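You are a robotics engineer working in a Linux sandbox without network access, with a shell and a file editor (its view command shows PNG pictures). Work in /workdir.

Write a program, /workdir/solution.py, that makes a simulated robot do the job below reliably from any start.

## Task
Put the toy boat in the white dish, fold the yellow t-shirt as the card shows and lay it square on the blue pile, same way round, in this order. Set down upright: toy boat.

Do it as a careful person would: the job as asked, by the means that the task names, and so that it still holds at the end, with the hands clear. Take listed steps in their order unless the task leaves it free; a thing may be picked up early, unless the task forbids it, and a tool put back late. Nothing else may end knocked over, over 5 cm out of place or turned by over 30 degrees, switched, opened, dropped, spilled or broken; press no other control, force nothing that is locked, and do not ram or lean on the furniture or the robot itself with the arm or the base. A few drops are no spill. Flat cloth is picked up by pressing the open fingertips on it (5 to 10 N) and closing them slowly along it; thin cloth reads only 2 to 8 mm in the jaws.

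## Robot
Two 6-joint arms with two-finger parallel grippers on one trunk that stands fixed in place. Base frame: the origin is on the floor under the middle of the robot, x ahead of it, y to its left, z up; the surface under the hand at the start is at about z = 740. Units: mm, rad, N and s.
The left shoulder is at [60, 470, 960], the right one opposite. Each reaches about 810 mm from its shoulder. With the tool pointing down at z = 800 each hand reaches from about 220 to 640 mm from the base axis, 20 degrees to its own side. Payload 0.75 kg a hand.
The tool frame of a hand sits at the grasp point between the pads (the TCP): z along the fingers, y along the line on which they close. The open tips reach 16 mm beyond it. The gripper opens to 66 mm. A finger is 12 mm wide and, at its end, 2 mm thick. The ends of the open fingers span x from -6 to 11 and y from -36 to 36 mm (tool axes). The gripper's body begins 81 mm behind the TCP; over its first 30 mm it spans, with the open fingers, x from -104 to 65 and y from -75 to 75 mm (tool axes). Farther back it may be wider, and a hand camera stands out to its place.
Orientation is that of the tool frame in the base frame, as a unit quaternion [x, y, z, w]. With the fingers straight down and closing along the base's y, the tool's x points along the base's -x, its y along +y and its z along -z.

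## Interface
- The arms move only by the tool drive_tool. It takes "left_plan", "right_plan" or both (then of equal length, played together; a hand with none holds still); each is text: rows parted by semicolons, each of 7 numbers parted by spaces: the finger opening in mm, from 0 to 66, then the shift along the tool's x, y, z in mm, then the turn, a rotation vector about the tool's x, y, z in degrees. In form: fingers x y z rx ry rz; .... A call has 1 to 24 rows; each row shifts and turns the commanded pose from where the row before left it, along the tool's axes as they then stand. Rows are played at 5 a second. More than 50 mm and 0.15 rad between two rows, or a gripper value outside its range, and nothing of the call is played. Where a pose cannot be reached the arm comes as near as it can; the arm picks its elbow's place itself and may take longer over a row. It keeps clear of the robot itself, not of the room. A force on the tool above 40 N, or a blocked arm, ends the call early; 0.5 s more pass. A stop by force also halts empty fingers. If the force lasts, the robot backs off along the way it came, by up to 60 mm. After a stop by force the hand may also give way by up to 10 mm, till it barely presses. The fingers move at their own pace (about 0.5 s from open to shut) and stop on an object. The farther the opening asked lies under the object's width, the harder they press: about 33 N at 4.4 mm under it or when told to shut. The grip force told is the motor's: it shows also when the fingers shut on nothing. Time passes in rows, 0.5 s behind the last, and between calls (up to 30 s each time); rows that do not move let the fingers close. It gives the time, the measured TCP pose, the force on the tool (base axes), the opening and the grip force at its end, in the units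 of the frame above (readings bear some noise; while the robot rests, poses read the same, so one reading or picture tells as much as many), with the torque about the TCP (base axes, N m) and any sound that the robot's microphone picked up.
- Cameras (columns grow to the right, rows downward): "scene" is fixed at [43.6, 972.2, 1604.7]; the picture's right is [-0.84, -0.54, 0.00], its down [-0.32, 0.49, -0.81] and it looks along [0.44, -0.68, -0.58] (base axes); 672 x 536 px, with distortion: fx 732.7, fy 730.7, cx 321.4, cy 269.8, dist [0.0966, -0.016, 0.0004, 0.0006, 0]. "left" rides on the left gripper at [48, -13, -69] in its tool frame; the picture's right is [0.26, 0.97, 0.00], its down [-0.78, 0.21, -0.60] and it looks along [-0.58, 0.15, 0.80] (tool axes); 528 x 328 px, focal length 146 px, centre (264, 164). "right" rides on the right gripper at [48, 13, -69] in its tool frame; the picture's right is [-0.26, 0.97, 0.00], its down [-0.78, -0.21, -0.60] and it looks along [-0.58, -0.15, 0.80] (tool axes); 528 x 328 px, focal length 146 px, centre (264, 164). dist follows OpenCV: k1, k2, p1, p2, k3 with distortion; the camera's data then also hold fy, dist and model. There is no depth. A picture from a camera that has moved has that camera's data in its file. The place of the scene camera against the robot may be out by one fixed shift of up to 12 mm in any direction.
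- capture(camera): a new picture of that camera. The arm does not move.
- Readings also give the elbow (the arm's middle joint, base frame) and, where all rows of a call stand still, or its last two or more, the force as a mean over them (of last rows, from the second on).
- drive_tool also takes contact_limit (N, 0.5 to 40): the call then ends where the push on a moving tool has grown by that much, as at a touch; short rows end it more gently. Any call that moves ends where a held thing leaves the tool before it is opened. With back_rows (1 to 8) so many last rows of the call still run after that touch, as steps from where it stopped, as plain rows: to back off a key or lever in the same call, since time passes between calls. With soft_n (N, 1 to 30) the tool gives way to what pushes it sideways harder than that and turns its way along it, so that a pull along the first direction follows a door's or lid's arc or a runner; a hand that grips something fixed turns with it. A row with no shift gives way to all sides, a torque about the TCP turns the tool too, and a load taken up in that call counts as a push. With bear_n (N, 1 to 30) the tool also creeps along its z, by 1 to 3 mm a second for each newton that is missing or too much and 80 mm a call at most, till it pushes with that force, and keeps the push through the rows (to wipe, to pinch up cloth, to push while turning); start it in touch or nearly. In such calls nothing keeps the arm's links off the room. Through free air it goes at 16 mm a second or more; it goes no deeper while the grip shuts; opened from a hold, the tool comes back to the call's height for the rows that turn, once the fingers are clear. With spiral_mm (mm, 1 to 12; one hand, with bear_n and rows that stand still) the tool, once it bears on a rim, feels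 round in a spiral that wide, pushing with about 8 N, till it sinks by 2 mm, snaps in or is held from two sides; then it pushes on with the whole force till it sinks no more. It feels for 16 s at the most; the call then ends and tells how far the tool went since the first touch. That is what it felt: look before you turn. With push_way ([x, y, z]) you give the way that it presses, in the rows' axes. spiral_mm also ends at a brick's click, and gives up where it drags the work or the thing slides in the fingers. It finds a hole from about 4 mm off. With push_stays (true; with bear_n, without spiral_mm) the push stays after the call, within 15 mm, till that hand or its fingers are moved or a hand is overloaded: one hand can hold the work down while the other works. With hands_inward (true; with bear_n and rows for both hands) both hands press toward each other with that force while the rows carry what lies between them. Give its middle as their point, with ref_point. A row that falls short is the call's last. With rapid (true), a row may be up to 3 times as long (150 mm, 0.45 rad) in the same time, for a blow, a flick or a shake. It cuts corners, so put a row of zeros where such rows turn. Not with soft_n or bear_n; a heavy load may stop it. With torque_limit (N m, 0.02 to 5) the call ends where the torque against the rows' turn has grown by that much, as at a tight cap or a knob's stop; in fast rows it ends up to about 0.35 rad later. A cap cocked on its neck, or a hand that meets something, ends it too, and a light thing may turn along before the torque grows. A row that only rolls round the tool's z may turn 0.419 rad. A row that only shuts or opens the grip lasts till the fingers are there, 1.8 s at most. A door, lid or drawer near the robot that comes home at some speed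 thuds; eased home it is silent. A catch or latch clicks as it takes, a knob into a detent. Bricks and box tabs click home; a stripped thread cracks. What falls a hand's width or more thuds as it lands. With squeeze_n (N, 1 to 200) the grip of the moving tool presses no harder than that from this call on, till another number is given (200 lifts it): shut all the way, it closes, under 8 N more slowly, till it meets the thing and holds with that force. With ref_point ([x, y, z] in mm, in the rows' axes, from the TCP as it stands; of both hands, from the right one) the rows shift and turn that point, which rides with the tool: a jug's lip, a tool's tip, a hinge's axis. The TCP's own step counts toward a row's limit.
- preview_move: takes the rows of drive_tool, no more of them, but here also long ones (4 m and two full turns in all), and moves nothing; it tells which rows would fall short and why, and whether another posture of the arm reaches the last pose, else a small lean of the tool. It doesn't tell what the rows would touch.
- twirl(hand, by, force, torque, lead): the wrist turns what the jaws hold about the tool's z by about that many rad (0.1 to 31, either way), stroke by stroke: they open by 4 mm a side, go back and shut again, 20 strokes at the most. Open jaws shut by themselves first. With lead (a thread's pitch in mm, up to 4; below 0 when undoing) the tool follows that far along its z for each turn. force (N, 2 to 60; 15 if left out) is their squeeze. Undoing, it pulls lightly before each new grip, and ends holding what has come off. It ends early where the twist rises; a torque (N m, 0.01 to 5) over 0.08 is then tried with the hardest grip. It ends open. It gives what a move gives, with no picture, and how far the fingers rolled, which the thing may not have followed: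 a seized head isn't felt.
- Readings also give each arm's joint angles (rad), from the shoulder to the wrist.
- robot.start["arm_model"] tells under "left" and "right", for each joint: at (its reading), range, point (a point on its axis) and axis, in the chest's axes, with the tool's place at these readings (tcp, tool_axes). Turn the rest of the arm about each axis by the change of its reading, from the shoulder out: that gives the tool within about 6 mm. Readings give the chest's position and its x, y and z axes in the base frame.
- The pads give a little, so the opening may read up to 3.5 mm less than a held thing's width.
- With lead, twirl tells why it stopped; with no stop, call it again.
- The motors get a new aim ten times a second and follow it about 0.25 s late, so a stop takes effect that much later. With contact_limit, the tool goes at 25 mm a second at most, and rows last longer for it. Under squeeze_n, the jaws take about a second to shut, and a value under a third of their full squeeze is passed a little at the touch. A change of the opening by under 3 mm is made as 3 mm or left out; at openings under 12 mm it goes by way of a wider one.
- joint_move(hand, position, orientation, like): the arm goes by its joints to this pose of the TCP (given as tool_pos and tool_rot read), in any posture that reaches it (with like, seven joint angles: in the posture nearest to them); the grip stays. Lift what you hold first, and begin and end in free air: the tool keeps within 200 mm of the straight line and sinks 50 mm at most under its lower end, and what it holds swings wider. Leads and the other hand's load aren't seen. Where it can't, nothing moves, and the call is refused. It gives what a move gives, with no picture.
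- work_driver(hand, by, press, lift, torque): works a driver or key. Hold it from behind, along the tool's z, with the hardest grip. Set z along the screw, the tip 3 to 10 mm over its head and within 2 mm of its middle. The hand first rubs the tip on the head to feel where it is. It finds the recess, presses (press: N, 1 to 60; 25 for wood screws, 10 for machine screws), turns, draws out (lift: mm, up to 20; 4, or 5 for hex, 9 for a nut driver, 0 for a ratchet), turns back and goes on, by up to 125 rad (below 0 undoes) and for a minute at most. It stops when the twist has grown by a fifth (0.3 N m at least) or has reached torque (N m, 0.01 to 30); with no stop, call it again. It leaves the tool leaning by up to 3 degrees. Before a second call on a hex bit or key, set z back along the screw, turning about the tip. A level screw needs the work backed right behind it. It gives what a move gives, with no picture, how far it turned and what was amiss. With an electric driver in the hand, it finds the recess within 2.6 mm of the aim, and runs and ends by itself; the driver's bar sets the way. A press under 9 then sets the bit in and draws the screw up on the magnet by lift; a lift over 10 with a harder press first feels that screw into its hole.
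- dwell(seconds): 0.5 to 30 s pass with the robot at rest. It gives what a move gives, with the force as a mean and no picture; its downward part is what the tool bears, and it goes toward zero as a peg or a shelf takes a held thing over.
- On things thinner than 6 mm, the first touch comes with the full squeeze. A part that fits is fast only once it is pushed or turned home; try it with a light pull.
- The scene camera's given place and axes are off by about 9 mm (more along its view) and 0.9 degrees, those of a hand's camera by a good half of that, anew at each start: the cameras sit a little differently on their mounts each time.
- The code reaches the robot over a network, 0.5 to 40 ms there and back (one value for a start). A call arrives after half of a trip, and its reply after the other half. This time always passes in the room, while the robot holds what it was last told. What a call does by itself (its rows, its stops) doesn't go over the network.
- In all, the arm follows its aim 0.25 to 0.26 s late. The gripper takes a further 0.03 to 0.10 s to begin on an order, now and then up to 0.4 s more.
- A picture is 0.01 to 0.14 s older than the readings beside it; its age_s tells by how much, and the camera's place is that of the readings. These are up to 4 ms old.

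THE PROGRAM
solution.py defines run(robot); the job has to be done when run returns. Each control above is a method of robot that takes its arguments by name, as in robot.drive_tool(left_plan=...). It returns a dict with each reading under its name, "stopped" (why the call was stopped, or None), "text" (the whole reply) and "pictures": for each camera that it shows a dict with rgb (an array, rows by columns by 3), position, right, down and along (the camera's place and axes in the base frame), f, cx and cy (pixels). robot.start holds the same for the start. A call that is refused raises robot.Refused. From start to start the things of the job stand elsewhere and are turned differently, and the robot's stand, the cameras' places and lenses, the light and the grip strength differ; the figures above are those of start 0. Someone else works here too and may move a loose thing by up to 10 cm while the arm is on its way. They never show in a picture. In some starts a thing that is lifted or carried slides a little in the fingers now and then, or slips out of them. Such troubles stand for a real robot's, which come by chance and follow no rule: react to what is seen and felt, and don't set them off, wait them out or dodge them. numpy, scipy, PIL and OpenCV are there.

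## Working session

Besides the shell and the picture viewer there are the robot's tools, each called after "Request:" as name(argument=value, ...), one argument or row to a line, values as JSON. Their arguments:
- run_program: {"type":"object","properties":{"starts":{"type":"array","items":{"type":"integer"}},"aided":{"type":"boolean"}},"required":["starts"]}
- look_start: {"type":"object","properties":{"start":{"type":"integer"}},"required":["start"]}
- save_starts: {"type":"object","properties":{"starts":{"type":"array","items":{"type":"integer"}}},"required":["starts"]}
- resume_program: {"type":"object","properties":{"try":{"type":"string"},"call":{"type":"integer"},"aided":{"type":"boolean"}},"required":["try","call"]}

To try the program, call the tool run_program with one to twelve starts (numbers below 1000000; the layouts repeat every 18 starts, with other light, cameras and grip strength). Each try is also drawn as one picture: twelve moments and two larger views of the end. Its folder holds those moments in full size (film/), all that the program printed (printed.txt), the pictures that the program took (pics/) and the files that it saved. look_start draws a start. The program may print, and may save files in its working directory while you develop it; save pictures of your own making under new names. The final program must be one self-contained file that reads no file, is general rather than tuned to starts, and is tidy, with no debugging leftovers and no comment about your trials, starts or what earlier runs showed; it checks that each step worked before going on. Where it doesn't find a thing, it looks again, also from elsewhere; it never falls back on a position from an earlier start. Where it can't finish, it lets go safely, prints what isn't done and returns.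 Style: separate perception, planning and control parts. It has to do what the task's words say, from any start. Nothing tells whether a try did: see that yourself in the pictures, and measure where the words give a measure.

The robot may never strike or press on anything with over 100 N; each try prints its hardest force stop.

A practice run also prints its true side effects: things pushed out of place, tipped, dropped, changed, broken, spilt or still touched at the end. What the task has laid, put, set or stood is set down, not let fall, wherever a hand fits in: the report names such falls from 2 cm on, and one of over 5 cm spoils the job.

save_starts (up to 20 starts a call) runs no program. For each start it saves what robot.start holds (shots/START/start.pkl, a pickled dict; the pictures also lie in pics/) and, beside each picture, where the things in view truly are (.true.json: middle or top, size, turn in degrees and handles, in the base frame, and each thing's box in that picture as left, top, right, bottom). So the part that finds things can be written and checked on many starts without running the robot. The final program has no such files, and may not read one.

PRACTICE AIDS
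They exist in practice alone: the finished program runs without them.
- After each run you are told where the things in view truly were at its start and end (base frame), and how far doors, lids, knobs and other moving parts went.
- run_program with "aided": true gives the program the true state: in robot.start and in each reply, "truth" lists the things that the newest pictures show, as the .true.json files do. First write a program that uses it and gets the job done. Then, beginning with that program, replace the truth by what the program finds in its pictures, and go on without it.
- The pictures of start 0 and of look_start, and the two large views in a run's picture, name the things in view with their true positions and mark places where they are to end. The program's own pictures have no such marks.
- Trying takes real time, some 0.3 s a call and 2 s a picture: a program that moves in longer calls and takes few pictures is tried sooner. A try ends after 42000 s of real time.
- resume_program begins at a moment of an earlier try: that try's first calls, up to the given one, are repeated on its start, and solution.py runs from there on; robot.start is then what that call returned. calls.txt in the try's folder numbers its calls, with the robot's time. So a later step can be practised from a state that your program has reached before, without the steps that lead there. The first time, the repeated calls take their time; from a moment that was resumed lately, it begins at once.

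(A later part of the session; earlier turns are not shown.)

```bash
cd /workdir/dev && cat src/p55_clothplan.py
```

```text
# ======================================================================================
# Planning: where the shirt is laid
# ======================================================================================

PINCH_REACH = 720.0
EDGE_INSET = 12.0
FOLD_AT = 218.0
PULL = 105.0
HEAP_AREA = 45000.0
ROUNDED_EDGE = np.array([5.0, 12.0])
NEAT_EDGE, NEAT_OVERHANG, NEAT_TURN = 25.0, 15.0, 0.16
SHIRT_FOOTPRINT = traced([(0, 52), (45, 135), (110, 222), (190, 195), (180, 158), (430, 156), (430, -156),
                          (180, -158), (190, -195), (110, -222), (45, -135), (0, -52)], 30)
STRIP_FOOTPRINT = traced([(15, 55), (45, 85), (430, 90), (440, 0), (430, -158), (45, -135), (15, -55)], 30)
STRIP_REACHES = [("left", (420, 70), 672), ("right", (420, -70), 695), ("right", (385, -146), 705)]


def spare_reach(hand, tips):
    """How much farther from its shoulder the hand could bring its fingertips; less so close to the trunk."""
    tips = np.asarray(tips)
    height = tips[..., 2] - TABLE_Z
    most = np.interp(height, [0, 50, 160, 260, 360, 460, 520], [722, 752, 778, 778, 768, 740, 718])
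    cramped = np.maximum(270 - 0.3 * height - tips[..., 0], 0) * (tips[..., 2] < TRUNK_TOP)
    return most - 1.7 * cramped - norm(tips[..., :2] - SHOULDER[hand][:2])


def shift_into_reach(tips):
    """The same small shift added to all of {hand: point}, so that the hands get there."""
    shift = np.zeros(3)
    for _ in range(20):
        for hand, tip in tips.items():
            spare = spare_reach(hand, tip + shift)
            shift[:2] -= 0.5 * min(spare, 0) * unit(spare_reach(hand, tip + shift + np.eye(2, 3)) - spare)
            shift[0] += max(215 - (tip + shift)[0], 0) * (tip[2] < TRUNK_TOP + 20)
    return {hand: tip + shift for hand, tip in tips.items()}


def free_table(room):
    """For each cell of the ROOM grid, how far cloth lying there is from harm."""
    return np.minimum.reduce([room.pile.distance(ROOM.xy), room.dish.distance(ROOM.xy) - 12,
                              room.card.distance(ROOM.xy) - 10, ROOM.depth(ROOM.fill(room.table)) + 30,
                              ROOM.xy[..., 0] - TRUNK_FACE])


def margins(room, origins, yaw, footprint, reaches):
    """For each origin, the room to spare round a footprint and in the (hand, point, distance) reaches."""
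    spare = [ROOM.sample(free_table(room), origins[:, None] + turned(footprint, yaw), -100.0).min(axis=1)]
    spare += [most - norm(origins + turned(point, yaw) - SHOULDER[hand][:2]) for hand, point, most in reaches]
    return -10 * np.logaddexp.reduce(-np.array(spare) / 10)


def best_frame(room, grid, yaws, footprint, reaches):
    """Of the frames with an origin on the grid and one of the yaws (degrees), the one with most to spare, and how much."""
    origins, yaws = grid.xy.reshape(-1, 2), np.radians(yaws)
    spare = np.array([margins(room, origins, yaw, footprint, reaches) for yaw in yaws])
    best_yaw, best_origin = np.unravel_index(spare.argmax(), spare.shape)
    print('best_frame', origins[best_origin], np.degrees(yaws[best_yaw]), spare.max())  #DBG
    return Frame(origins[best_origin], yaws[best_yaw]), spare.max()


def plan_open_lay(room):
    """Where a shirt that hangs from two tips first touches the table; it is laid from there along -u."""
    footprint = traced([(-350, 250), (-290, 250), (-240, 175), (-90, 175), (-90, -175), (-240, -175),
                        (-290, -250), (-350, -250)], 30)
    return best_frame(room, Grid((480, -340), (660, 0), 10), np.arange(-15, 31, 5), footprint,
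                      [("left", (0, 200), 735), ("right", (0, -200), 735),
                       ("left", (-110, 150), 690), ("right", (-110, -150), 690)])[0]


def plan_hem_swap(room):
    """Where the hem is put down so that either hand reaches either corner; u points away from the body."""
    footprint = traced([(20, 170), (20, -170), (-250, -170), (-250, 170), (20, 170)], 30)
    return best_frame(room, Grid((340, -140), (460, 60), 10), np.arange(70, 101, 5), footprint,
                      [(hand, (0, v), PINCH_REACH) for hand in HANDS for v in (-150, 150)] + [("left", (-180, 150), 750)])[0]


def plan_sleeve_grasps(cloth, room, outward, hung_upright, luck):
    """The two tips of the cloth that are likeliest its sleeves: sharp, far apart and away from the hem.

    A heap's largest lobe is rather the collar. Laid down, a shirt has what hung lowest farthest `outward`:
    the hem if it `hung_upright`, or lies long and ends broad; else a sleeve. `luck` varies the choice.
    """
    tips, hem, ahead = cloth.tips(0.06), cloth.stitched_edge(), cloth.points @ outward
    if len(tips) < 2:
        return None
    points = np.array([tip for tip, _, _ in tips])
    worth = np.array([450 * sharpness + luck() for _, _, sharpness in tips])
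    share = (points @ outward - ahead.min()) / np.ptp(ahead)
    if CLOTH.area(cloth.mask) < HEAP_AREA:
        worth[np.argmin([np.sum(norm(cloth.points - point) < 100) for point in points])] -= 125
    elif hung_upright:
        worth += np.interp(share, [0, 0.3, 0.55, 0.72], [0, 130, 130, -400])
    else:
        breadth = np.ptp(cloth.points[ahead > ahead.max() - 60] @ left_of(outward))
        worth += share * (520 - np.interp(np.ptp(ahead), [250, 350], [0, 450]) - np.interp(breadth, [130, 210], [0, 270]))
        if len(hem):
            worth += np.interp(len(hem), [15, 45], [0, 1.6]) * np.minimum(cKDTree(hem).query(points)[0], 200)

    def score(pair):
        left, right = points[list(pair)]
        return worth[list(pair)].sum() + norm(left - right) + 0.1 * (left - right)[1]

    for pair in sorted(itertools.permutations(range(len(tips)), 2), key=score, reverse=True):
        grasps = {hand: off_the_things(room, Grasp(points[k] + direction(tips[k][1]) * 16, tips[k][1]))
                  for hand, k in zip(HANDS, pair)}
        if None not in grasps.values() and takeable(room, grasps):
            return grasps
    return None


def plan_hem_grasps(cloth, room, frame, face_up):
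    """The hem's corners, each for the hand that has to hold it if the shirt is to be laid face down; or None."""
    corners = {}
    for hand in HANDS:
        side = MIRROR[hand] if face_up else -MIRROR[hand]
        outward = frame.yaw + side * np.pi / 4
        gap = norm(cloth.points - frame.world((LENGTH, side * HALF_WIDTH)))
        if gap.min() > 90:
            return None
        corners[hand] = Grasp(cloth.farthest(direction(outward), gap < gap.min() + 72, 24), outward + np.pi)
    grasps = {hand: off_the_things(room, corner) for hand, corner in corners.items()}
    plausible = 1.6 * HALF_WIDTH < norm(corners["left"].point - corners["right"].point) < 2.08 * HALF_WIDTH
    return grasps if plausible and None not in grasps.values() else None


def takeable(room, grasps):
    """Whether both hands can pinch at their grasps at once, without crossing."""
    apart = grasps["left"].point - grasps["right"].point
    return (all(norm(grasp.point - SHOULDER[hand][:2]) < PINCH_REACH for hand, grasp in grasps.items())
            and apart[1] > -80 and norm(apart) > 140 and pinch_poses(room, grasps, TABLE_Z) is not None)


def fold_line(u):
    """How far from the shirt's middle its sides are folded in. The hem's half is narrower, to stay hidden."""
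    return np.interp(u, [150, 420], [93, 80])


def folded_in(point):
    """Where a pinched point of the shirt's side has to be taken, with what the pinch and the bend use up."""
    u, v = point
    return np.array([u - 2, np.sign(v) * (fold_line(u) - 26 - 0.44 * (abs(v) - fold_line(u)))])


def plan_strip(room, frame, sleeve):
    """Where to draw the shirt by its left side, so that both hands reach what the later folds need.

    A long pull is best, as it unrolls a right sleeve that lies tucked under.
    """
    shifts = Grid((-40, 0), (70, 150), 5).xy.reshape(-1, 2)
    best, best_score = frame, -np.inf
    for turn in np.radians(np.arange(-6, 11, 2)):
        pulls = shifts[(np.abs(shifts[:, 0]) <= 10 + 0.6 * shifts[:, 1]) & (shifts[:, 1] + turn * LENGTH >= 0)]
        origins, yaw = frame.world(pulls), frame.yaw + turn
        hem_down = spare_reach("left", at_height(origins + turned((40, 66), yaw), TABLE_Z + 44))
        off_dish = room.dish.distance(origins[:, None] + turned(SIDE_SEAM + (20, 0), yaw)).min(axis=1) - 8
        off_trunk = [(origins[:, 0] - 235) / 3, (origins[:, 0] + turned(sleeve, yaw)[0] - 212) / 1.5]
        spares = [margins(room, origins, yaw, STRIP_FOOTPRINT, STRIP_REACHES), hem_down / 2, off_dish, *off_trunk]
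        score = np.minimum(spares, 0).sum(axis=0) - np.abs(pulls - (0, PULL)) @ (0.05, 0.2) - 40 * abs(turn)
        if score.max() > best_score:
            best, best_score = Frame(origins[score.argmax()], yaw), score.max()
    print('strip', frame, frame.local(best.centre), round(np.degrees(best.yaw - frame.yaw)), round(best_score))  #DBG
    return best


def hem_path(frame, tip, yaw):
    """Points that take a pinched corner of the hem over toward the collar.

    Jaws that close across the strip leave a loop of slack, so such a hand stops earlier.
    """
    start, v = frame.local(tip)
    end = 2 * (FOLD_AT + 16 + 30 * np.cos(yaw - frame.yaw) ** 2) - start
    share, heights = np.array([0.04, 0.2, 0.45, 0.68, 0.88, 1.0]), np.array([30, 80, 112, 112, 76, 44])
    return np.column_stack([frame.world([(start + (end - start) * t, v) for t in share]), TABLE_Z + heights])


def plan_fold_grasps(cloth, package):
    """Where the hands take the package by its fold: near enough to the sides to catch the flaps as well."""
    local, grasps = package.local(cloth.points), {}
    for hand in HANDS:
        side = -MIRROR[hand]
        v = side * (np.percentile(side * local[np.abs(local[:, 0] - package.size[0] / 2 + 45) < 15, 1], 99) - 23)
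        u = local[np.abs(local[:, 1] - v) < 8, 0].max() - 19
        grasps[hand] = Grasp(package.world((u, v)), package.yaw + np.pi, package.yaw - side * np.pi / 2)
    return grasps


def laying_paths(collar, holds):
    """For each hand, the (u, v, height) on the pile that lay the package down taut, collar first.

    It hangs from `holds`, {hand: point}, with the collar straight under their middle.
    """
    frame = Frame(collar, heading(sum(holds.values()) / 2 - collar))
    grips = {hand: frame.local(point) + (6, -4 * MIRROR[hand]) for hand, point in holds.items()}
    far_end = 55 + np.mean([length for length, _ in grips.values()]) / 2
    paths = {}
    for hand, (length, v) in grips.items():
        first, last = far_end - 9, far_end - length
        paths[hand] = np.array([(first + 6, v, length + 36), (first, v, length + 4), ((first + last) / 2, v, length / 2 + 12),
                                (last + 16, v, 44), (last, v, 20)])
    return paths


def over_pile(pile, points):
    return np.concatenate([pile.world(points[..., :2]), PILE_TOP + points[..., 2:]], axis=-1)


def drawn_in(pile, paths):
    """The laying paths, begun nearer where the left hand would have to roll so far that cloth works out of its jaws."""
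    by = np.clip(norm((over_pile(pile, paths["left"][0]) - SHOULDER["left"])[:2]) - 695, 0, 42)
    return {hand: np.vstack([path[:2] - by * np.array([(1, 0, 0.6), (1, 0, 1)]), path[2:]]) for hand, path in paths.items()}


def plan_pile_place(pile, paths):
    """The pile, shifted to its right as far as it takes for both hands to follow their paths over it."""
    for aside in np.arange(0.0, 240.0, 4.0):
        place = pile._replace(centre=pile.world((0, -aside)))
        if all(spare_reach(hand, over_pile(place, path)).min() >= 0 for hand, path in paths.items()):
            return place
    raise Trouble("the pile is out of reach")


def pushing_poses(pile, place):
    """First and last pose of two spread fingertips that push the pile sideways to a place, and square with it."""
    way = np.sign(pile.local(place.centre)[1])
    axes = tool_axes(place.yaw - np.pi / 2, -0.35 * way)
    touch = -way * (place.size[1] / 2 + 11)
    return [tip_pose(at_height(point, TABLE_Z + 13), axes)
            for point in (pile.world((4, touch - 26 * way)), place.world((4, touch + 4 * way)))]


def worst_flaw(cloth, collar, pile):
    """What is least neat about a shirt on the pile: (its share of what the task allows, what it is)."""
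    package = folded_box(cloth.mask, pile.yaw)
    target = Box(pile.world((3, 0)), pile.yaw, pile.size + ROUNDED_EDGE)
    edges = target.distance(along_sides(package, 0).mean(axis=0))
    sides = cloth.depth(target.world([(u, side * target.size[1] / 2) for u in range(-70, 61, 10) for side in (1, -1)]))
    front_up = collar is not None and len(cloth.emblem) > 20 and package.local(cloth.emblem)[:, 0].mean() < 0
    off_middle = abs((collar - package.centre) @ left_of(direction(pile.yaw))) if front_up else np.inf
    flaws = [(np.abs(package.size - target.size).max() / NEAT_EDGE, "it is not the size of the others"),
             (max(*np.abs(edges), *sides, *(-0.6 * sides)) / NEAT_EDGE, "its edges are not on the pile's"),
             (abs(package.yaw - pile.yaw) / NEAT_TURN, "it doesn't lie square on the pile"),
             (package.distance(cloth.points).max() / NEAT_OVERHANG, "something sticks out"),
             (off_middle / NEAT_EDGE, "its collar doesn't show in the middle")]
    print('  size', package.size - target.size, 'edges', edges, 'sides', sides.min(), sides.max(), 'neck', collar is not None and package.local(collar), np.array([f[0] * 100 for f in flaws]))  #DBG
    return max(flaws)


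def plan_flat_lay(room):
    """The shirt's frame for folding: the hands must reach its hem, also once it has been drawn to the left."""
    def plan(pull):
        offset = pull * direction(1.3)
        return best_frame(room, Grid((200, -420), (330, -200), 6), np.arange(16, 44, 3),
                          np.vstack([SHIRT_FOOTPRINT, STRIP_FOOTPRINT + offset]),
                          [("left", (10, 146), 725), ("left", (415, 140), PINCH_REACH), ("right", (420, -146), PINCH_REACH)]
                          + [(hand, offset + point, most + 25) for hand, point, most in STRIP_REACHES])

    return max(map(plan, (110, 80, 50)), key=lambda option: min(option[1], 5))[0]
```

```bash
cd /workdir/dev && cat src/p00_head.py src/p10_kin.py src/p20_control.py
```

```text
"""Put the toy boat in the dish, then fold the yellow t-shirt and lay it on the blue pile.

Parts: geometry and kinematics, control, perception, planning, and the job's steps.
Lengths are in mm, angles in rad, positions in the robot's base frame.
"""
import itertools
from collections import namedtuple

import cv2
import numpy as np
from scipy import ndimage
from scipy.optimize import least_squares
from scipy.spatial import cKDTree
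from scipy.spatial.transform import Rotation

class DBG: pass  #DBG
HANDS = ("left", "right")
TABLE_Z = 740.0
PILE_TOP = TABLE_Z + 42
UP = np.array([0.0, 0.0, 1.0])


class Trouble(Exception):
    """A step of the job could not be done."""


class Mishap(Trouble):
    """Something did not go as a step expected; things have to be looked at afresh."""


class OutOfReach(Mishap):
    """A planned move leads where an arm cannot go."""


# ======================================================================================
# Geometry and kinematics
# ======================================================================================

SHOULDER = {"left": np.array([60.0, 470.0, 960.0]), "right": np.array([60.0, -470.0, 960.0])}
MIRROR = {"left": -1.0, "right": 1.0}
UPPER_ARM = np.array([60.0, 0.0, 300.0])
UPPER_ARM_LOWEST = 1.385
FOREARM = 300.0
WRIST_TO_TCP, WRIST_SPAN = 199.7, 590.0
TCP_TO_TIP, TIP_TO_BODY = 16.0, 97.0
TRUNK_FACE, TRUNK_TOP = 170.0, 865.0
JOINT_LOW = np.array([-3.05, -1.81, 0.2, -3.05, -1.83, -3.05])
JOINT_HIGH = np.array([3.05, 1.22, 3.10, 3.05, 2.19, 3.05])

Pose = namedtuple("Pose", "p R")


def other(hand):
    return "left" if hand == "right" else "right"


def norm(v):
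    return np.linalg.norm(v, axis=-1)


def unit(v):
    v = np.asarray(v, float)
    return v / np.maximum(norm(v), 1e-9)[..., None]


def wrap(angle):
    return (angle + np.pi) % (2 * np.pi) - np.pi


def heading(v):
    return np.arctan2(v[1], v[0])


def direction(angle):
    return np.array([np.cos(angle), np.sin(angle)])


def left_of(v):
    return np.array([-v[1], v[0]])


def at_height(xy, z):
    xy = np.asarray(xy, float)[..., :2]
    return np.concatenate([xy, np.full(xy.shape[:-1] + (1,), z)], axis=-1)


def rot_y(angle):
    c, s = np.cos(angle), np.sin(angle)
    return np.array([[c, 0, s], [0, 1, 0], [-s, 0, c]])


def rot_z(angle):
    c, s = np.cos(angle), np.sin(angle)
    return np.array([[c, -s, 0], [s, c, 0], [0, 0, 1]])


def turned(points, angle):
    return np.asarray(points, float) @ rot_z(angle)[:2, :2].T


def from_rotvec(vector):
    return Rotation.from_rotvec(vector).as_matrix()


def to_rotvec(matrix):
    return Rotation.from_matrix(matrix).as_rotvec()


def moved(pose, shift):
    return Pose(pose.p + shift, pose.R)


def blend(a, b, t):
    return Pose(a.p + (b.p - a.p) * t, a.R @ from_rotvec(to_rotvec(a.R.T @ b.R) * t))


def tool_axes(yaw, lean=0.0, toward=None):
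    """Fingers down and closing across `yaw`, then leaned to point toward an azimuth."""
    toward = yaw if toward is None else toward
    axis = np.array([np.sin(toward), -np.cos(toward), 0.0])
    return from_rotvec(axis * lean) @ rot_z(yaw) @ np.diag([-1.0, 1.0, -1.0])


def tip_pose(tip, axes):
    """The tool pose that has the middle between the fingertips at `tip`."""
    return Pose(np.asarray(tip, float) - axes[:, 2] * TCP_TO_TIP, axes)


def tip_of(pose):
    return pose.p + pose.R[:, 2] * TCP_TO_TIP


def forward(hand, q):
    sign = MIRROR[hand]
    upper = rot_z(sign * q[0]) @ rot_y(q[1])
    fore = upper @ rot_y(q[2])
    axes = fore @ rot_z(sign * q[3]) @ rot_y(q[4]) @ rot_z(sign * q[5])
    wrist = SHOULDER[hand] + upper @ UPPER_ARM + fore[:, 2] * FOREARM
    return Pose(wrist + axes[:, 2] * WRIST_TO_TCP, axes)


def inverse(hand, pose):
    """Joint angles with the elbow up and the wrist bent down; None when out of reach."""
    sign, upper = MIRROR[hand], norm(UPPER_ARM)
    crank = np.arctan2(UPPER_ARM[0], UPPER_ARM[2])
    wrist = pose.p - pose.R[:, 2] * WRIST_TO_TCP - SHOULDER[hand]
    span = norm(wrist)
    if not 60 < span < upper + FOREARM:
        return None
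    swing = heading(wrist)
    rise = np.arccos((upper ** 2 + span ** 2 - FOREARM ** 2) / (2 * upper * span))
    shoulder = np.arctan2(norm(wrist[:2]), wrist[2]) - rise - crank
    elbow = np.arccos((span ** 2 - upper ** 2 - FOREARM ** 2) / (2 * upper * FOREARM)) + crank
    rest = (rot_z(swing) @ rot_y(shoulder + elbow)).T @ pose.R
    return np.array([sign * swing, shoulder, elbow, sign * np.arctan2(rest[1, 2], rest[0, 2]),
                     np.arccos(np.clip(rest[2, 2], -1, 1)), sign * np.arctan2(rest[2, 1], -rest[2, 0])])


def within_span(hand, pose):
    """Whether shoulder and elbow bring the wrist to this pose with a margin."""
    wrist = pose.p - pose.R[:, 2] * WRIST_TO_TCP - SHOULDER[hand]
    lowest_elbow = np.array([np.sin(UPPER_ARM_LOWEST), np.cos(UPPER_ARM_LOWEST)]) * norm(UPPER_ARM)
    in_plane = np.array([norm(wrist[:2]), wrist[2]])
    return 60 < norm(wrist) < WRIST_SPAN and (in_plane[1] > lowest_elbow[1] or norm(in_plane - lowest_elbow) < FOREARM)


def clear_of_trunk(pose):
    """Whether the gripper stays off the robot's trunk, a low slab behind the table's edge."""
    tip = tip_of(pose)
    body = tip - pose.R[:, 2] * TIP_TO_BODY
    return tip[2] > TRUNK_TOP or (tip[0] > 205 and body[0] > 268 - 0.3 * (tip[2] - TABLE_Z))


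def reachable(hand, pose):
    """Whether the arm takes this pose inside its limits and away from singular postures."""
    if not (within_span(hand, pose) and clear_of_trunk(pose)):
        return False
    q = inverse(hand, pose)
    return bool(np.all(q > JOINT_LOW + 0.1) and np.all(q < JOINT_HIGH - 0.02)
                and 0.2 < q[4] < 2.07 and abs(q[3]) < 1.9 and abs(q[5]) < 2.9)


def points_in(boxes):
    return np.array([point for box in boxes for point in itertools.product(*np.linspace(*box, 4).T)])


# Corners of boxes in the tool's axes: round the gripper's body, its fingers, their tips, its camera and the wrist.
GRIPPER_BOXES = np.array([[[-104, -75, -135], [65, 75, -81]], [[-15, -50, -81], [15, 50, -20]],
                          [[-8, -30, -20], [11, 30, 16]], [[28, -34, -95], [62, 34, -60]],
                          [[-50, -50, -250], [50, 50, -135]]], float)
GRIPPER_POINTS = points_in(GRIPPER_BOXES)
# More closely, the body is a cross of the fingers' rail and a bracket.
BODY_POINTS = points_in([[[-40, -75, -135], [40, 75, -81]], [[-104, -34, -135], [65, 34, -81]], *GRIPPER_BOXES[3:]])


def body_points(pose):
    """Points all over the gripper behind its fingers."""
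    return pose.p + BODY_POINTS @ pose.R.T


def hand_gap(a, b):
    """About how much room is left between two grippers at these poses."""
    def gap(one, two):
        points = (one.p + GRIPPER_POINTS @ one.R.T - two.p) @ two.R
        beyond = np.maximum(GRIPPER_BOXES[:, 0] - points[:, None], points[:, None] - GRIPPER_BOXES[:, 1])
        return (norm(np.maximum(beyond, 0)) + np.minimum(beyond.max(axis=-1), 0)).min()

    return 200.0 if norm(a.p - b.p) > 520 else min(gap(a, b), gap(b, a))


def azimuth(hand, point):
    return heading(np.asarray(point)[:2] - SHOULDER[hand][:2])


def nearest_hand(point):
    return min(HANDS, key=lambda hand: norm(point[:2] - SHOULDER[hand][:2]))


def leaned(pose, angle, toward):
    """The pose turned about its fingertips, so that it points more toward an azimuth."""
    return tip_pose(tip_of(pose), from_rotvec(np.array([np.sin(toward), -np.cos(toward), 0.0]) * angle) @ pose.R)


def yaw_of(axes):
    """The tool's yaw, once its lean is taken out."""
    upright = from_rotvec(unit(np.cross(axes[:, 2], -UP)) * np.arccos(np.clip(-axes[2, 2], -1, 1))) @ axes
    return heading(-upright[:, 0])


def made_reachable(hand, pose):
    """The pose with as little lean added or taken away as lets the arm reach it; None if none does."""
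    if reachable(hand, pose):
        return pose
    tip = tip_of(pose)
    for share in (0.0, 0.5, 1.0):
        start = tip_pose(tip, blend(pose, Pose(tip, tool_axes(yaw_of(pose.R))), share).R)
        straight_wrist = within_span(hand, start) and inverse(hand, start)[4] < 1.2
        for sign, angle in itertools.product((-1, 1) if straight_wrist else (1, -1), np.arange(0.0, 1.7, 0.02)):
            trial = leaned(start, sign * angle, azimuth(hand, tip))
            for _ in range(20):
                trial = trial if clear_of_trunk(trial) else leaned(trial, 0.04, np.pi)
            if reachable(hand, trial):
                return trial
    return None


def kept_apart(poses, movable, gap):
    """Both hands' poses, the movable ones turned about their fingertips until the gap is kept; or None."""
    poses = dict(poses)
    turns = [from_rotvec(0.05 * unit(axis)) for axis in itertools.product((-1, 0, 1), (-1, 0, 1), (0,)) if any(axis)]
    for _ in range(25):
        if hand_gap(*poses.values()) >= gap:
            return poses
        for hand in movable:
            trials = [tip_pose(tip_of(poses[hand]), turn @ poses[hand].R) for turn in turns + [rot_z(0.1), rot_z(-0.1)]]
            trials = [trial for trial in trials if reachable(hand, trial) and body_points(trial)[:, 2].min() > TABLE_Z + 8]
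            poses[hand] = max(trials, key=lambda trial: hand_gap(trial, poses[other(hand)]), default=poses[hand])
    return None


# ======================================================================================
# Control
# ======================================================================================

OPEN, SHUT = 66.0, 0.0
ROWS_PER_CALL = 24
ROW_SHIFT, ROW_TURN = 46.0, 0.135
HAND_GAP = 14.0

Leg = namedtuple("Leg", "poses grips step rows", defaults=({}, {}, 44.0, 1))


class Arms:
    """Moves both hands to true poses.

    The robot takes steps relative to its last command, so that command is tracked here.
    `offset` holds the calibrated errors of the joint readings, `push` what is added to
    the commanded joints to overcome their friction. After a stop a hand is `adrift`: its
    command is known only roughly until it is anchored again.
    """

    def __init__(self, robot):
        self.robot = robot
        self.offset = {hand: np.zeros(6) for hand in HANDS}
        self.push = {hand: np.zeros(6) for hand in HANDS}
        self.grip = {hand: OPEN for hand in HANDS}
        self.read, self.opening, self.force = {}, {}, {}
        self.adrift = set(HANDS)
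        self._note(robot.start)
        self.command = dict(self.read)
        self.goal = dict(self.read)

    def _note(self, reply):
        self.time = reply["time_s"]
        for hand in HANDS:
            axes = Rotation.from_quat(reply[hand + "_tool_rot"]).as_matrix()
            self.read[hand] = Pose(np.array(reply[hand + "_tool_pos"], float), axes)
            self.opening[hand] = reply[hand + "_opening"]
            self.force[hand] = np.array(reply[hand + "_wrist_force"], float)

    def _shifted(self, hand, pose, change):
        q = inverse(hand, pose)
        return pose if q is None else forward(hand, q + change)

    def pose(self, hand):
        """Where the tool truly is."""
        return self._shifted(hand, self.read[hand], self.offset[hand])

    def tip(self, hand):
        return tip_of(self.pose(hand))

    def set_offsets(self, offset):
        self.offset = offset
        self.goal = {hand: self._shifted(hand, self.command[hand], offset[hand] - self.push[hand])
                     for hand in HANDS}

    def _row(self, hand, pose, grip):
        last = self.command[hand]
        aim = self._shifted(hand, pose, self.push[hand] - self.offset[hand])
        shift = np.round(last.R.T @ (aim.p - last.p), 2)
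        turn = np.round(np.degrees(to_rotvec(last.R.T @ aim.R)), 3)
        self.command[hand] = Pose(last.p + last.R @ shift, last.R @ from_rotvec(np.radians(turn)))
        return "%.1f %.2f %.2f %.2f %.3f %.3f %.3f" % (grip, *shift, *turn)

    @staticmethod
    def _count_rows(starts, ends, step, turn):
        return int(np.ceil(max([max(norm(ends[h].p - starts[h].p) / step,
                                    norm(to_rotvec(starts[h].R.T @ ends[h].R)) / turn) for h in ends] + [1])))

    def _feasible(self, poses, others):
        """The poses, leaned as far as the arms' reach and the other hand demand."""
        fixed = {hand: made_reachable(hand, pose) for hand, pose in poses.items()}
        if any(pose is None for pose in fixed.values()):
            print('UNREACHABLE', {h: (tip_of(p), p.R[:, 2]) for h, p in poses.items() if fixed[h] is None})  #DBG
            raise OutOfReach("a move would leave the arms' reach")
        fixed = kept_apart({**others, **fixed}, poses, min(hand_gap(*others.values()), HAND_GAP))
        if fixed is None:
            print('HANDS MEET', {h: tip_of(p) for h, p in poses.items()})  #DBG
            raise OutOfReach("a move would make the hands meet")
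        return {hand: fixed[hand] for hand in poses}

    def _interpolate(self, legs, rapid):
        """One (poses, grips) pair for each row; every pose is one that the arm can reach."""
        rows, poses, grips = [], dict(self.goal), dict(self.grip)
        most_shift, most_turn = np.array([ROW_SHIFT, ROW_TURN]) * (3 if rapid else 1)
        for leg in legs:
            starts, ends, grips = dict(poses), self._feasible(leg.poses, poses), {**grips, **leg.grips}
            count = max(leg.rows, self._count_rows(starts, ends, leg.step, 0.9 * most_turn))
            for t in np.arange(1, count + 1) / count:
                stop = self._feasible({hand: blend(starts[hand], ends[hand], t) for hand in ends}, poses)
                pieces = self._count_rows(poses, stop, most_shift, most_turn)
                rows += [({**poses, **{hand: blend(poses[hand], stop[hand], part) for hand in stop}}, grips)
                         for part in np.arange(1, pieces + 1) / pieces]
                poses = rows[-1][0]
        return rows

    def move(self, *legs, **options):
        """Plays the legs one after the other; False if the robot stopped or fell short on the way."""
        hands = [h for h in HANDS if any(h in leg.poses or h in leg.grips for leg in legs)]
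        if any(leg.step > ROW_SHIFT for leg in legs):
            options["rapid"] = True
        rows = self._interpolate(legs, "rapid" in options)
        for first in range(0, len(rows), ROWS_PER_CALL):
            part = rows[first:first + ROWS_PER_CALL]
            plans = {hand + "_plan": ";".join(self._row(hand, poses[hand], grips[hand]) for poses, grips in part)
                     for hand in hands}
            reply = self.robot.drive_tool(**plans, **options)
            self._note(reply)
            self.goal, self.grip = part[-1]
            short = [hand for hand in hands if hand + " hand out of reach" in reply["text"]]
            self.adrift.update(short)
            if 'out of reach' in reply['text']: print('TEXT', short, [l for l in reply['text'].split('\n') if 'out of reach' in l])  #DBG
            if reply["stopped"] or any(norm(self.tip(hand) - tip_of(self.goal[hand])) > 30 for hand in short):
                for hand in hands:
                    self._restart_from_reading(hand)
                return False
        return True

    def _restart_from_reading(self, hand):
        self.adrift.add(hand)
        self.command[hand] = self.read[hand]
        self.goal[hand] = self.pose(hand)
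        self.push[hand] = np.zeros(6)

    def book_creep(self, hand):
        """Takes the level way that a pressing move has crept into the tracked command."""
        crept = at_height(self.tip(hand) - tip_of(self.goal[hand]), 0)
        self.goal[hand], self.command[hand] = moved(self.goal[hand], crept), moved(self.command[hand], crept)
        self.adrift.add(hand)

    def go(self, poses, step=44.0):
        """A straight move that ends at rest."""
        return self.move(Leg(poses, step=step), Leg())

    def anchor(self, hand, pose):
        """A move in free air to an absolute pose, which makes the tracked command exact."""
        aim = self._shifted(hand, pose, -self.offset[hand])
        self._note(self.robot.joint_move(hand=hand, position=aim.p.tolist(),
                                         orientation=Rotation.from_matrix(aim.R).as_quat().tolist()))
        self.command[hand], self.goal[hand], self.push[hand] = aim, pose, np.zeros(6)
        self.adrift.discard(hand)

    def settle(self, hands, tolerance=2.0, tries=3):
        """Works off what friction leaves between the goal and the true fingertips."""
        for _ in range(tries):
            off = [h for h in hands if norm(self.tip(h) - tip_of(self.goal[h])) > tolerance]
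            if not off:
                return
            for hand in off:
                error = inverse(hand, self.goal[hand]) - inverse(hand, self.pose(hand))
                self.push[hand] = np.clip(self.push[hand] + error, -0.035, 0.035)
            self.move(Leg({hand: self.goal[hand] for hand in off}))

    def capture(self, hand):
        return Shot(hand, self.robot.capture(camera=hand)["pictures"][hand], self.read[hand], self.opening[hand])
```

```bash
cd /workdir/dev && cat src/p47_shirt.py src/p50_plan.py
```

```text
# ======================================================================================
# Perception: the yellow shirt
# ======================================================================================
# The shirt's frame has its origin between the collar's tips; u runs to the hem, v to the left.

LENGTH, HALF_WIDTH, ARMPIT = 432.0, 158.0, 185.0
CLOTH = Grid((60, -620), (780, 520), 2.0)


def traced(corners, spacing=10.0):
    """Evenly spaced points along a polyline."""
    corners = np.asarray(corners, float)
    way = np.concatenate([[0], np.cumsum(norm(np.diff(corners, axis=0)))])
    at = np.linspace(0, way[-1], int(way[-1] / spacing) + 2)
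    return np.column_stack([np.interp(at, way, corners[:, k]) for k in (0, 1)])


def mirrored(points):
    return np.asarray(points, float) * [1, -1]


HALF_COLLAR = traced([(13, 0), (10, 25), (1, 49), (15, 65)], 5)
COLLAR = np.vstack([HALF_COLLAR, mirrored(HALF_COLLAR)])
SHOULDER_SEAM = traced([(20, 75), (30, 100), (42, 130)])
SIDE_SEAM = traced([(ARMPIT + 20, HALF_WIDTH), (LENGTH - 30, HALF_WIDTH)])
HEM = traced([(LENGTH, -130), (LENGTH, 130)])
FLAT_OUTLINE = np.vstack([COLLAR, SHOULDER_SEAM, mirrored(SHOULDER_SEAM), SIDE_SEAM, mirrored(SIDE_SEAM), HEM])


HEM_END = np.vstack([HEM, SIDE_SEAM[-12:], mirrored(SIDE_SEAM[-12:])])
HEM_PANEL = Grid((LENGTH - 130, -130), (LENGTH - 34, 130), 4.0).xy.reshape(-1, 2)

Grasp = namedtuple("Grasp", "point inward facing", defaults=(None,))


def hem_frame(left, right):
    """The frame of a shirt with the hem's corners at these points."""
    yaw = heading(left - right) - np.pi / 2
    return Frame((left + right) / 2 - LENGTH * direction(yaw), yaw)


def outline_of(mask):
    """Points round a mask on the CLOTH grid, 4 mm apart and anticlockwise, and the inward normal at each."""
    cells = max(cv2.findContours(mask.astype(np.uint8), cv2.RETR_EXTERNAL, cv2.CHAIN_APPROX_NONE)[0], key=len)
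    ring = CLOTH.xy[cells[:, 0, 1], cells[:, 0, 0]]
    ring = ndimage.gaussian_filter1d(traced(np.vstack([ring, ring[:1]]), 4.0)[:-1], 2.0, axis=0, mode="wrap")
    return ring, turned(unit(np.roll(ring, -2, axis=0) - np.roll(ring, 2, axis=0)), np.pi / 2)


def folded_box(mask, yaw):
    """The rectangle that the edges of a folded shirt follow, with its long sides about along `yaw`."""
    ring, inward = outline_of(CLOTH.fill(hull(CLOTH, CLOTH.opened(mask, 6))))
    for _ in range(3):
        askew = wrap(2 * (heading(inward.T) - yaw) + np.pi) / 2
        yaw += np.average(askew, weights=np.exp(-(askew / 0.3) ** 2))
    low, high = np.percentile(turned(ring, -yaw), [7, 93], axis=0)
    return Box(turned((low + high) / 2, yaw), yaw, high - low)


def blue_mask(shots, z):
    picture, quality = mosaic(shots, CLOTH, z)
    return CLOTH.opened(is_blue(picture) & (quality > 0), 2)


def yellow_mask(shots, z):
    picture, quality = mosaic(shots, CLOTH, z)
    return CLOTH.opened(is_yellow(picture) & (quality > 0), 2)


def find_collar(shots, pile, z):
    """The collar's middle on a shirt that lies on the pile, by the dark, arched seam round its front; or None."""
    grid = Grid.around(pile.world((60, 0)), 140, 1.5)
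    picture, quality = mosaic(shots, grid, z)
    shade, cloth = shade_of(picture), grid.depth(is_yellow(picture) & (quality > 0)) > 4
    if not cloth.any():
        return None
    groove = cv2.GaussianBlur(shade, None, 2.6) - cv2.GaussianBlur(shade, None, 1.0)
    groove = np.tanh(groove / (3 * np.median(np.abs(groove[cloth])) + 1e-6)) * cloth
    stencil, angles = Grid.around((0, 0), 90, grid.cell), np.linspace(-1.35, 1.35, 60)
    best, best_match = None, 0.5
    for turn, depth, half_width in itertools.product(np.arange(-0.24, 0.25, 0.06), range(34, 59, 6), range(48, 57, 4)):
        arch = turned(np.column_stack([depth * (1 - np.cos(angles)), half_width * np.sin(angles)]), pile.yaw + turn)
        line = np.exp(-(cKDTree(traced(arch, 1.0)).query(stencil.xy, distance_upper_bound=5)[0] / 1.5) ** 2)
        match = cv2.filter2D(groove, -1, line / line.sum(), borderType=cv2.BORDER_CONSTANT)
        if match.max() > best_match:
            best, best_match = grid.xy.reshape(-1, 2)[match.argmax()] + (arch[0] + arch[-1]) / 2, match.max()
    return best


def shade_of(picture):
    return np.log(np.maximum(picture[..., :2].mean(axis=2), 0.02))


def slopes(function):
    """The Jacobian of a function that is only smooth over whole millimetres."""
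    return lambda x: np.array([function(x + h) - function(x - h) for h in np.eye(len(x))]).T / 2


class Cloth:
    """The yellow shirt as seen from above. Its outline is what the pictures agree on at height z."""

    def __init__(self, shots, room, z):
        self.shots, self.z = shots, z  #DBG
        own = (room.card.distance(CLOTH.xy) > 0) & (room.dish.distance(CLOTH.xy) > -5)
        off_pile = room.pile.distance(CLOTH.xy) > 12
        votes, prints, weights = np.zeros((3,) + CLOTH.shape)
        for shot in shots:
            picture, quality = flatten(shot, CLOTH, z)
            yellow = CLOTH.opened(is_yellow(picture) & own & (quality > 0), 2)
            coloured = is_red(picture) & own | is_blue(picture) & off_pile
            printed = coloured & (CLOTH.depth(yellow) > -30) & (room.dish.distance(CLOTH.xy) > 0)
            shirt = CLOTH.closed(yellow | printed, 4)
            shirt |= (CLOTH.depth(CLOTH.depth(shirt) > -70) > 70) & (CLOTH.depth(CLOTH.opened(printed, 4)) > -80)
            votes += quality * ndimage.binary_fill_holes(shirt)
            prints += quality * printed
            weights += quality
        self.mask = ndimage.binary_fill_holes(largest(CLOTH.opened(votes > 0.72 * weights, 4)))
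        self.printed = CLOTH.area(self.mask & (prints > 0.4 * weights))
        self.depth_map = CLOTH.depth(self.mask)
        self.points = CLOTH.xy[self.mask]
        picture = mosaic(shots, CLOTH, z)[0]
        self.shade = shade_of(picture)
        self.emblem = CLOTH.xy[largest(is_red(picture) & own & (self.depth_map > -25) & (self.shade > -2.5))]
        if CLOTH.area(self.mask) < 8000:
            raise Mishap("the shirt is not where it was expected")

    def depth(self, points):
        return CLOTH.sample(self.depth_map, points, -500.0)

    def fit(self, outline, guess):
        """The frame near `guess` that lays the outline's points best onto the cloth's edge."""
        def misses(x):
            return self.depth(Frame(x[:2], x[2] / 200).world(outline))

        x = np.append(guess.centre, guess.yaw * 200)
        for scale in (25.0, 8.0, 3.0):
            x = least_squares(misses, x, loss="cauchy", f_scale=scale, jac=slopes(misses)).x
        return Frame(x[:2], x[2] / 200)

    def agreement(self, outline, frame, within=9.0):
        """The share of an outline that lies on the cloth's edge."""
        return np.mean(np.abs(self.depth(frame.world(outline))) < within)

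    def creasing(self, points):
        """How strongly folds show in the shading at these points; about 0.04 for smooth cloth."""
        relief = cv2.GaussianBlur(self.shade, None, 1.0) - cv2.GaussianBlur(self.shade, None, 4.0)
        return np.percentile(np.abs(CLOTH.sample(relief, points)), 97)

    def stitched_edge(self):
        """The longest stretch of the outline that has a hem's stitching beside it, as points."""
        ring, inward = outline_of(self.mask)
        shade = CLOTH.sample(self.shade, ring[:, None] + inward[:, None] * np.arange(1.0, 27.0)[:, None])
        line = np.minimum(shade[:, :-10], shade[:, 10:]) - shade[:, 5:-5]
        line = ndimage.median_filter(ndimage.uniform_filter1d(line, 5, axis=0, mode="wrap").max(axis=1), 9, mode="wrap")
        bend = np.abs(wrap(np.roll(heading(inward.T), 4) - np.roll(heading(inward.T), -4)))
        stitched = (line > 0.022) & (bend < 0.6)
        start = np.argmin(stitched)
        return np.roll(ring, -start, axis=0)[largest(np.roll(stitched, -start))]

    def tips(self, least=0.1):
        """The corners and lobes that stick out, as (tip, inward direction, sharpness)."""
        cover = cv2.filter2D(self.mask.astype(np.float32), -1, CLOTH.disc(44) / CLOTH.disc(44).sum())
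        rim = CLOTH.xy[self.mask & (self.depth_map < 3)]
        sharpness = 0.5 - CLOTH.sample(cover, rim)
        found = []
        for k in np.argsort(-sharpness):
            if sharpness[k] > least and all(norm(rim[k] - tip) > 55 for tip, _, _ in found):
                near = self.points[norm(self.points - rim[k]) < 44]
                found.append((rim[k], heading(near.mean(axis=0) - rim[k]), sharpness[k]))
        return found

    def fitted_hem(self):
        """The shirt's frame by the outline of a smooth hem and the side seams next to it, or None."""
        best, best_score = None, 0.85
        for (a, _, _), (b, _, _) in itertools.permutations(self.tips(), 2):
            if 1.6 * HALF_WIDTH < norm(a - b) < 2.2 * HALF_WIDTH:
                frame = hem_frame(a, b)
                score = np.mean(self.depth(frame.world(HEM_PANEL)) > 0) ** 2
                if score > 0.6:
                    frame = self.fit(HEM_END, frame)
                    score *= self.agreement(HEM_END, frame, 14.0) * min(0.06 / self.creasing(frame.world(HEM_PANEL)), 1)
                    if score > best_score:
                        best, best_score = frame, score
        return best

    def stitched_hem(self):
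        """The shirt's frame by stitching that runs from one corner to another, farther than on a cuff; or None."""
        stitches, tips = self.stitched_edge(), np.array([tip for tip, _, _ in self.tips()])
        if len(stitches) < 45 or len(tips) < 2:
            return None
        gaps = norm(tips[:, None] - stitches[[-1, 0]])
        left, right = tips[gaps.argmin(axis=0)]
        return hem_frame(left, right) if gaps.min(axis=0).max() < 90 and 215 < norm(left - right) < 345 else None

    def edge(self, frame, u, side):
        """How far the cloth reaches to one side of a frame's axis at u (side +1: left, -1: right)."""
        local = frame.local(self.points)
        return (side * local[np.abs(local[:, 0] - u) < 6, 1]).max(initial=0.0)

    def farthest(self, way, among=None, band=18.0):
        """A point just inside the cloth where it reaches out farthest in a direction."""
        points = self.points if among is None else self.points[among]
        reach = points @ unit(way)
        tip = points[np.argmax(reach)]
        return points[(reach > reach.max() - band) & (norm(points - tip) < 2.5 * band)].mean(axis=0)


# ======================================================================================
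# Planning: poses of the hands
# ======================================================================================

CAMERA_MOUNT = np.array([48.0, 0.0, -69.0])
DISH_FLOOR, DISH_RIM, BOAT_TOP, HEAP_HEIGHT = 5.0, 22.0, 41.0, 85.0


def least_lean(hand, pose_at, most=1.65):
    """The first of the poses pose_at(lean) that the arm reaches, or None."""
    for lean in np.arange(0.0, most, 0.02):
        pose = pose_at(lean)
        if within_span(hand, pose):
            return pose if reachable(hand, pose) else None
    return None


def headroom(pose, room):
    """How far the gripper's body stays above the table, the pile, the dish with the boat, and the leaning card."""
    points = body_points(pose)
    card_face = TABLE_Z + 3 * (room.card.local(points)[:, 0] + room.card.size[0] / 2)
    in_dish = room.dish.distance(points)
    floor = np.select([room.card.distance(points) < 0, room.pile.distance(points) < 8, in_dish < -15, in_dish < 8],
                      [card_face, PILE_TOP, TABLE_Z + BOAT_TOP, TABLE_Z + DISH_RIM], TABLE_Z)
    return (points[:, 2] - floor).min()


def finger_room(pose, room):
    """How far open fingertips on the table stay from the dish and the pile."""
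    tips = tip_of(pose) + np.outer([-25, 0, 25], pose.R[:, 1])
    return min(thing.distance(tips).min() for thing in (room.dish, room.pile)) - 9 if tips[1, 2] < PILE_TOP - 10 else np.inf


def pinch_choices(room, hand, grasp, z):
    """(cost, pose) with both fingertips level; cheap ones are upright and close along the wanted direction."""
    tip, toward, closing = at_height(grasp.point, z), azimuth(hand, grasp.point), grasp.inward
    yaws, leans = np.meshgrid(closing + np.radians(np.arange(0, 360, 15)), np.arange(-0.6, 0.95, 0.06))
    askew = np.abs(wrap(yaws - toward))
    cost = 0.6 * wrap(2 * (yaws + np.pi / 2 - closing)) ** 2 / 4 + leans ** 2 + 0.01 * askew
    if grasp.facing is not None:
        cost[np.abs(wrap(yaws - grasp.facing)) > 1.2] = np.inf
    setback = np.moveaxis(direction(yaws) * np.sin(leans), 0, -1) * (WRIST_TO_TCP + TCP_TO_TIP)
    cost[(norm(tip[:2] - SHOULDER[hand][:2] - setback) > WRIST_SPAN) | (askew > 2.1)] = np.inf
    choices = []
    for k in np.flatnonzero(np.isfinite(cost)):
        pose = tip_pose(tip, tool_axes(yaws.flat[k], leans.flat[k]))
        clear = min(headroom(pose, room), finger_room(pose, room)) if reachable(hand, pose) else 0.0
        if clear > 2:
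            choices.append((cost.flat[k] + 0.05 * max(16 - clear, 0), pose))
    return sorted(choices, key=lambda choice: choice[0])


def pinch_poses(room, grasps, z, holding={}):
    """Poses for one or two hands that pinch, clear of each other and of a hand that is holding; or None."""
    choices = {hand: pinch_choices(room, hand, grasp, z) for hand, grasp in grasps.items()}
    if len(grasps) + len(holding) > 1:
        choices = {hand: own[:40] + own[40::4] for hand, own in choices.items()}
    choices.update({hand: [(0.0, pose)] for hand, pose in holding.items()})
    for choice in sorted(itertools.product(*choices.values()), key=lambda pair: sum(c[0] for c in pair)):
        poses = [pose for _, pose in choice]
        if len(poses) == 1 or hand_gap(*poses) > 16:
            return dict(zip(grasps, poses))
    return None


def eased(room, grasps, way):
    """The grasps, each moved a little in a direction if that gives the hands much better poses."""
    def option(hand, by):
        grasp = grasps[hand]._replace(point=grasps[hand].point + direction(way) * by)
        return 0.015 * by + min((cost for cost, _ in pinch_choices(room, hand, grasp, TABLE_Z)[2:]), default=np.inf), grasp

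    pairs = itertools.product(*([option(hand, by) for by in range(0, 49, 12)] for hand in HANDS))
    ranked = [{"left": left, "right": right} for (_, left), (_, right) in sorted(pairs, key=lambda pair: pair[0][0] + pair[1][0])]
    return next((pair for pair in ranked[:12] if pinch_poses(room, pair, TABLE_Z)), ranked[0])


def off_the_things(room, grasp):
    """The grasp moved into the cloth as far as it takes for the fingers to miss the pile and the dish."""
    for inset in np.arange(0.0, 61.0, 5.0):
        point = inside(grasp, inset).point
        if room.pile.distance(point) > 36 and room.dish.distance(point) > 24 and point[0] > 212:
            return inside(grasp, inset)
    return None


def inside(grasp, inset, turn=0.0):
    return grasp._replace(point=grasp.point + direction(grasp.inward) * inset, inward=grasp.inward + turn)


def view_pose(hand, target, distance, yaw=None):
    """Has the hand's camera look at a point, or as little short of it as it can, from steeply above."""
    toward = azimuth(hand, target)

    def pose_at(lean, short):
        axes = tool_axes(toward if yaw is None else yaw, lean, toward)
        sight = axes @ unit([-0.07, 0.0, 1.0])
        return Pose(target - at_height(direction(toward) * short, 0) - sight * distance - axes @ CAMERA_MOUNT, axes)

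    for short in range(0, 200, 25):
        pose = least_lean(hand, lambda lean: pose_at(lean, short), 1.2) or made_reachable(hand, pose_at(0.3, short))
        if pose is not None:
            return pose
    raise OutOfReach("a place can't be looked at")


# ======================================================================================
# Planning: the boat
# ======================================================================================

NUDGE = 36.0
FOLDING_GROUND = [(200, -100), (450, 90), (570, 10), (650, -120), (680, -280), (400, -480), (200, -400)]

Berth = namedtuple("Berth", "centre z yaw cost")
Carry = namedtuple("Carry", "hand take stand opening")
Hold = namedtuple("Hold", "point height opening")
BY_HULL, BY_CABIN = Hold((-6.0, 0.0), 5.0, 52.0), Hold((-9.0, 0.0), 19.0, 36.0)


def boat_grip(hand, tip, yaw, pitch):
    """A pose that closes across a hull lying along `yaw`, rolled only as far as the reach demands."""
    side = yaw + np.copysign(np.pi / 2, wrap(azimuth(hand, tip) - yaw))
    roll_axis = np.array([np.sin(side), -np.cos(side), 0.0])
    return least_lean(hand, lambda roll: tip_pose(tip + UP * 20 * np.sin(roll),
                                                  from_rotvec(roll_axis * roll) @ tool_axes(yaw, pitch)), 0.6)


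def plan_boat_carry(hand, dish, boat, berths):
    """Poses to take the boat and to stand it in one of the berths, with the jaws as level as can be.

    Where the dish's wall leaves a finger no room beside the hull, the boat is taken by its cabin.
    """
    beside = boat.world([(u, v) for u in (-16, 4) for v in range(-36, 37, 4)])
    hold, height, opening = BY_CABIN if np.abs(dish.distance(beside) + 3).min() < 4 else BY_HULL
    ground = TABLE_Z + DISH_FLOOR * (dish.distance(boat.centre) < 0)
    best, best_cost = None, np.inf
    for flip, pitch in itertools.product((0, np.pi), np.arange(0.0, 0.8, 0.1)):
        take = boat_grip(hand, at_height(boat.world(hold), ground + height), boat.yaw + flip, pitch)
        if take is None or abs(wrap(boat.yaw + flip - azimuth(hand, boat.centre))) > 2.0:
            continue
        for berth, nod in itertools.product(berths, (0.0, -0.15, 0.15, -0.3, 0.3)):
            cost = take.R[2, 1] ** 2 + 0.1 * pitch ** 2 + nod ** 2 + berth.cost
            if cost < best_cost:
                tip = at_height(berth.centre + turned(hold, berth.yaw - flip), berth.z + height + 20 * abs(nod))
                stand = boat_grip(hand, tip, berth.yaw, pitch + nod)
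                if stand is not None and cost + stand.R[2, 1] ** 2 < best_cost:
                    best, best_cost = Carry(hand, take, stand, opening), cost + stand.R[2, 1] ** 2
    return best


def plan_boat(room, shirt, boat):
    """Straight into the dish if one hand can do that well, else first to where the other takes over."""
    nearest = nearest_hand(room.dish.centre)
    direct = plan_boat_carry(nearest, room.dish, boat, dish_berths(nearest, room.dish))
    if room.dish.distance(boat.centre) < 0 or direct is not None and abs(direct.take.R[2, 1]) < 0.2:
        return direct
    return plan_boat_carry(other(nearest), room.dish, boat, handover_berths(other(nearest), room, shirt, boat)) or direct


def dish_berths(hand, dish):
    return [Berth(dish.centre, TABLE_Z + DISH_FLOOR, azimuth(hand, dish.centre) + off, 0.02 * abs(off))
            for off in (0, -0.3, 0.3, -0.6, 0.6)]


def handover_berths(hand, room, shirt, boat):
    """Free spots on the table where the other hand can take the boat over and go on to the dish."""
    taker, spots = other(hand), ROOM.xy[::5, ::5].reshape(-1, 2)
    heap = ROOM.depth(shirt)
    free = np.minimum.reduce([room.dish.distance(spots), room.pile.distance(spots), -ROOM.sample(heap, spots),
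                              room.card.distance(spots) - 40, ROOM.sample(ROOM.depth(ROOM.fill(room.table)), spots)])
    reach = np.maximum(*(norm(spots - SHOULDER[h][:2]) for h in HANDS))
    over_heap = (ROOM.sample(heap, np.linspace(spots, room.dish.centre, 8)) > 0).mean(axis=0)
    way = norm(spots - boat.centre) + norm(spots - room.dish.centre)
    cost = (np.maximum(reach - 600, 0) + 6 * np.maximum(45 - free, 0) + 0.5 * way + 400 * over_heap) / 1000
    berths = []
    for index in np.argsort(cost)[:12]:
        spot = spots[index]
        lean = max(norm(spot - SHOULDER[taker][:2]) - 560, 0) / 220
        for yaw in np.radians(np.arange(-45, 46, 15)):
            roll = lean * np.sin(yaw - azimuth(taker, spot))
            berths.append(Berth(spot, TABLE_Z, yaw, cost[index] + roll ** 2))
    return berths


def plan_dish_nudge(room, shirt, boat):
    """How shut fingers slide a dish that is in the way of the folding a little aside: (hand, first, last); or None.

    They draw it by its far wall from inside, or else push the middle of a side.
    """
    ground, table, heap = (ROOM.depth(mask) for mask in (ROOM.fill(FOLDING_GROUND), ROOM.fill(room.table), shirt))

    def clearance(dish):
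        return -ROOM.sample(ground, along_sides(dish, 0)).max()

    def free(points):
        return min(*(thing.distance(points).min() for thing in (room.pile, room.card, boat)),
                   ROOM.sample(table, points).min() - 10, 10 - ROOM.sample(heap, points).max())

    dish, hand = room.dish, nearest_hand(room.dish.centre)
    best, best_score = None, clearance(dish) + 10 if clearance(dish) < 50 else np.inf
    for spoke, wall in itertools.product(np.mgrid[-1:2, -1:2].reshape(2, -1).T * (DISH_SIZE / 2 - DISH_CORNER), (1, -1)):
        way = turned(unit(spoke), dish.yaw)
        place, touch = dish._replace(centre=dish.centre + way * NUDGE), wall * (norm(spoke) + DISH_CORNER - 2) - 7
        tips = at_height(dish.centre + np.outer([touch - 20, touch + NUDGE + 6], way), TABLE_Z + 12)
        poses = [least_lean(hand, lambda lean: tip_pose(tip, tool_axes(azimuth(hand, tip), lean)), 0.75) for tip in tips]
        if (None in poses or wall < 0 and spoke.all() or free(tips) < 20 or norm(place.centre - SHOULDER[hand][:2]) > 730
                or free(along_sides(place, 0)) < min(free(along_sides(dish, 0)), 12)):
            continue
        if clearance(place) + wall > best_score:
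            best, best_score = (hand, *poses), clearance(place) + wall
    return best


def obstacle_heights(room, shirt):
    """How high a carried boat has to be over each cell of the ROOM grid."""
    heights = np.zeros(ROOM.shape)
    for near, height in ((room.dish.distance(ROOM.xy) < 55, DISH_RIM),
                         (room.pile.distance(ROOM.xy) < 55, PILE_TOP - TABLE_Z + 8),
                         (ROOM.depth(shirt) > -35, HEAP_HEIGHT)):
        heights[near] = np.maximum(heights[near], height)
    return heights


def low_route(start, end, heights):
    """Points from start to end, as (x, y, lift), that go round high things rather than over them."""
    best, best_cost = None, np.inf
    share = np.linspace(0, 1, int(norm(end - start) / 30) + 3)
    for bulge in np.arange(-120, 121, 15):
        points = start + np.outer(share, end - start) + np.outer(np.sin(np.pi * share), left_of(unit(end - start))) * bulge
        lift = ndimage.maximum_filter1d(ROOM.sample(heights, points), 3) + 16
        cost = lift.sum() + abs(bulge)
        if cost < best_cost:
            best, best_cost = np.column_stack([points, lift]), cost
    return best
```

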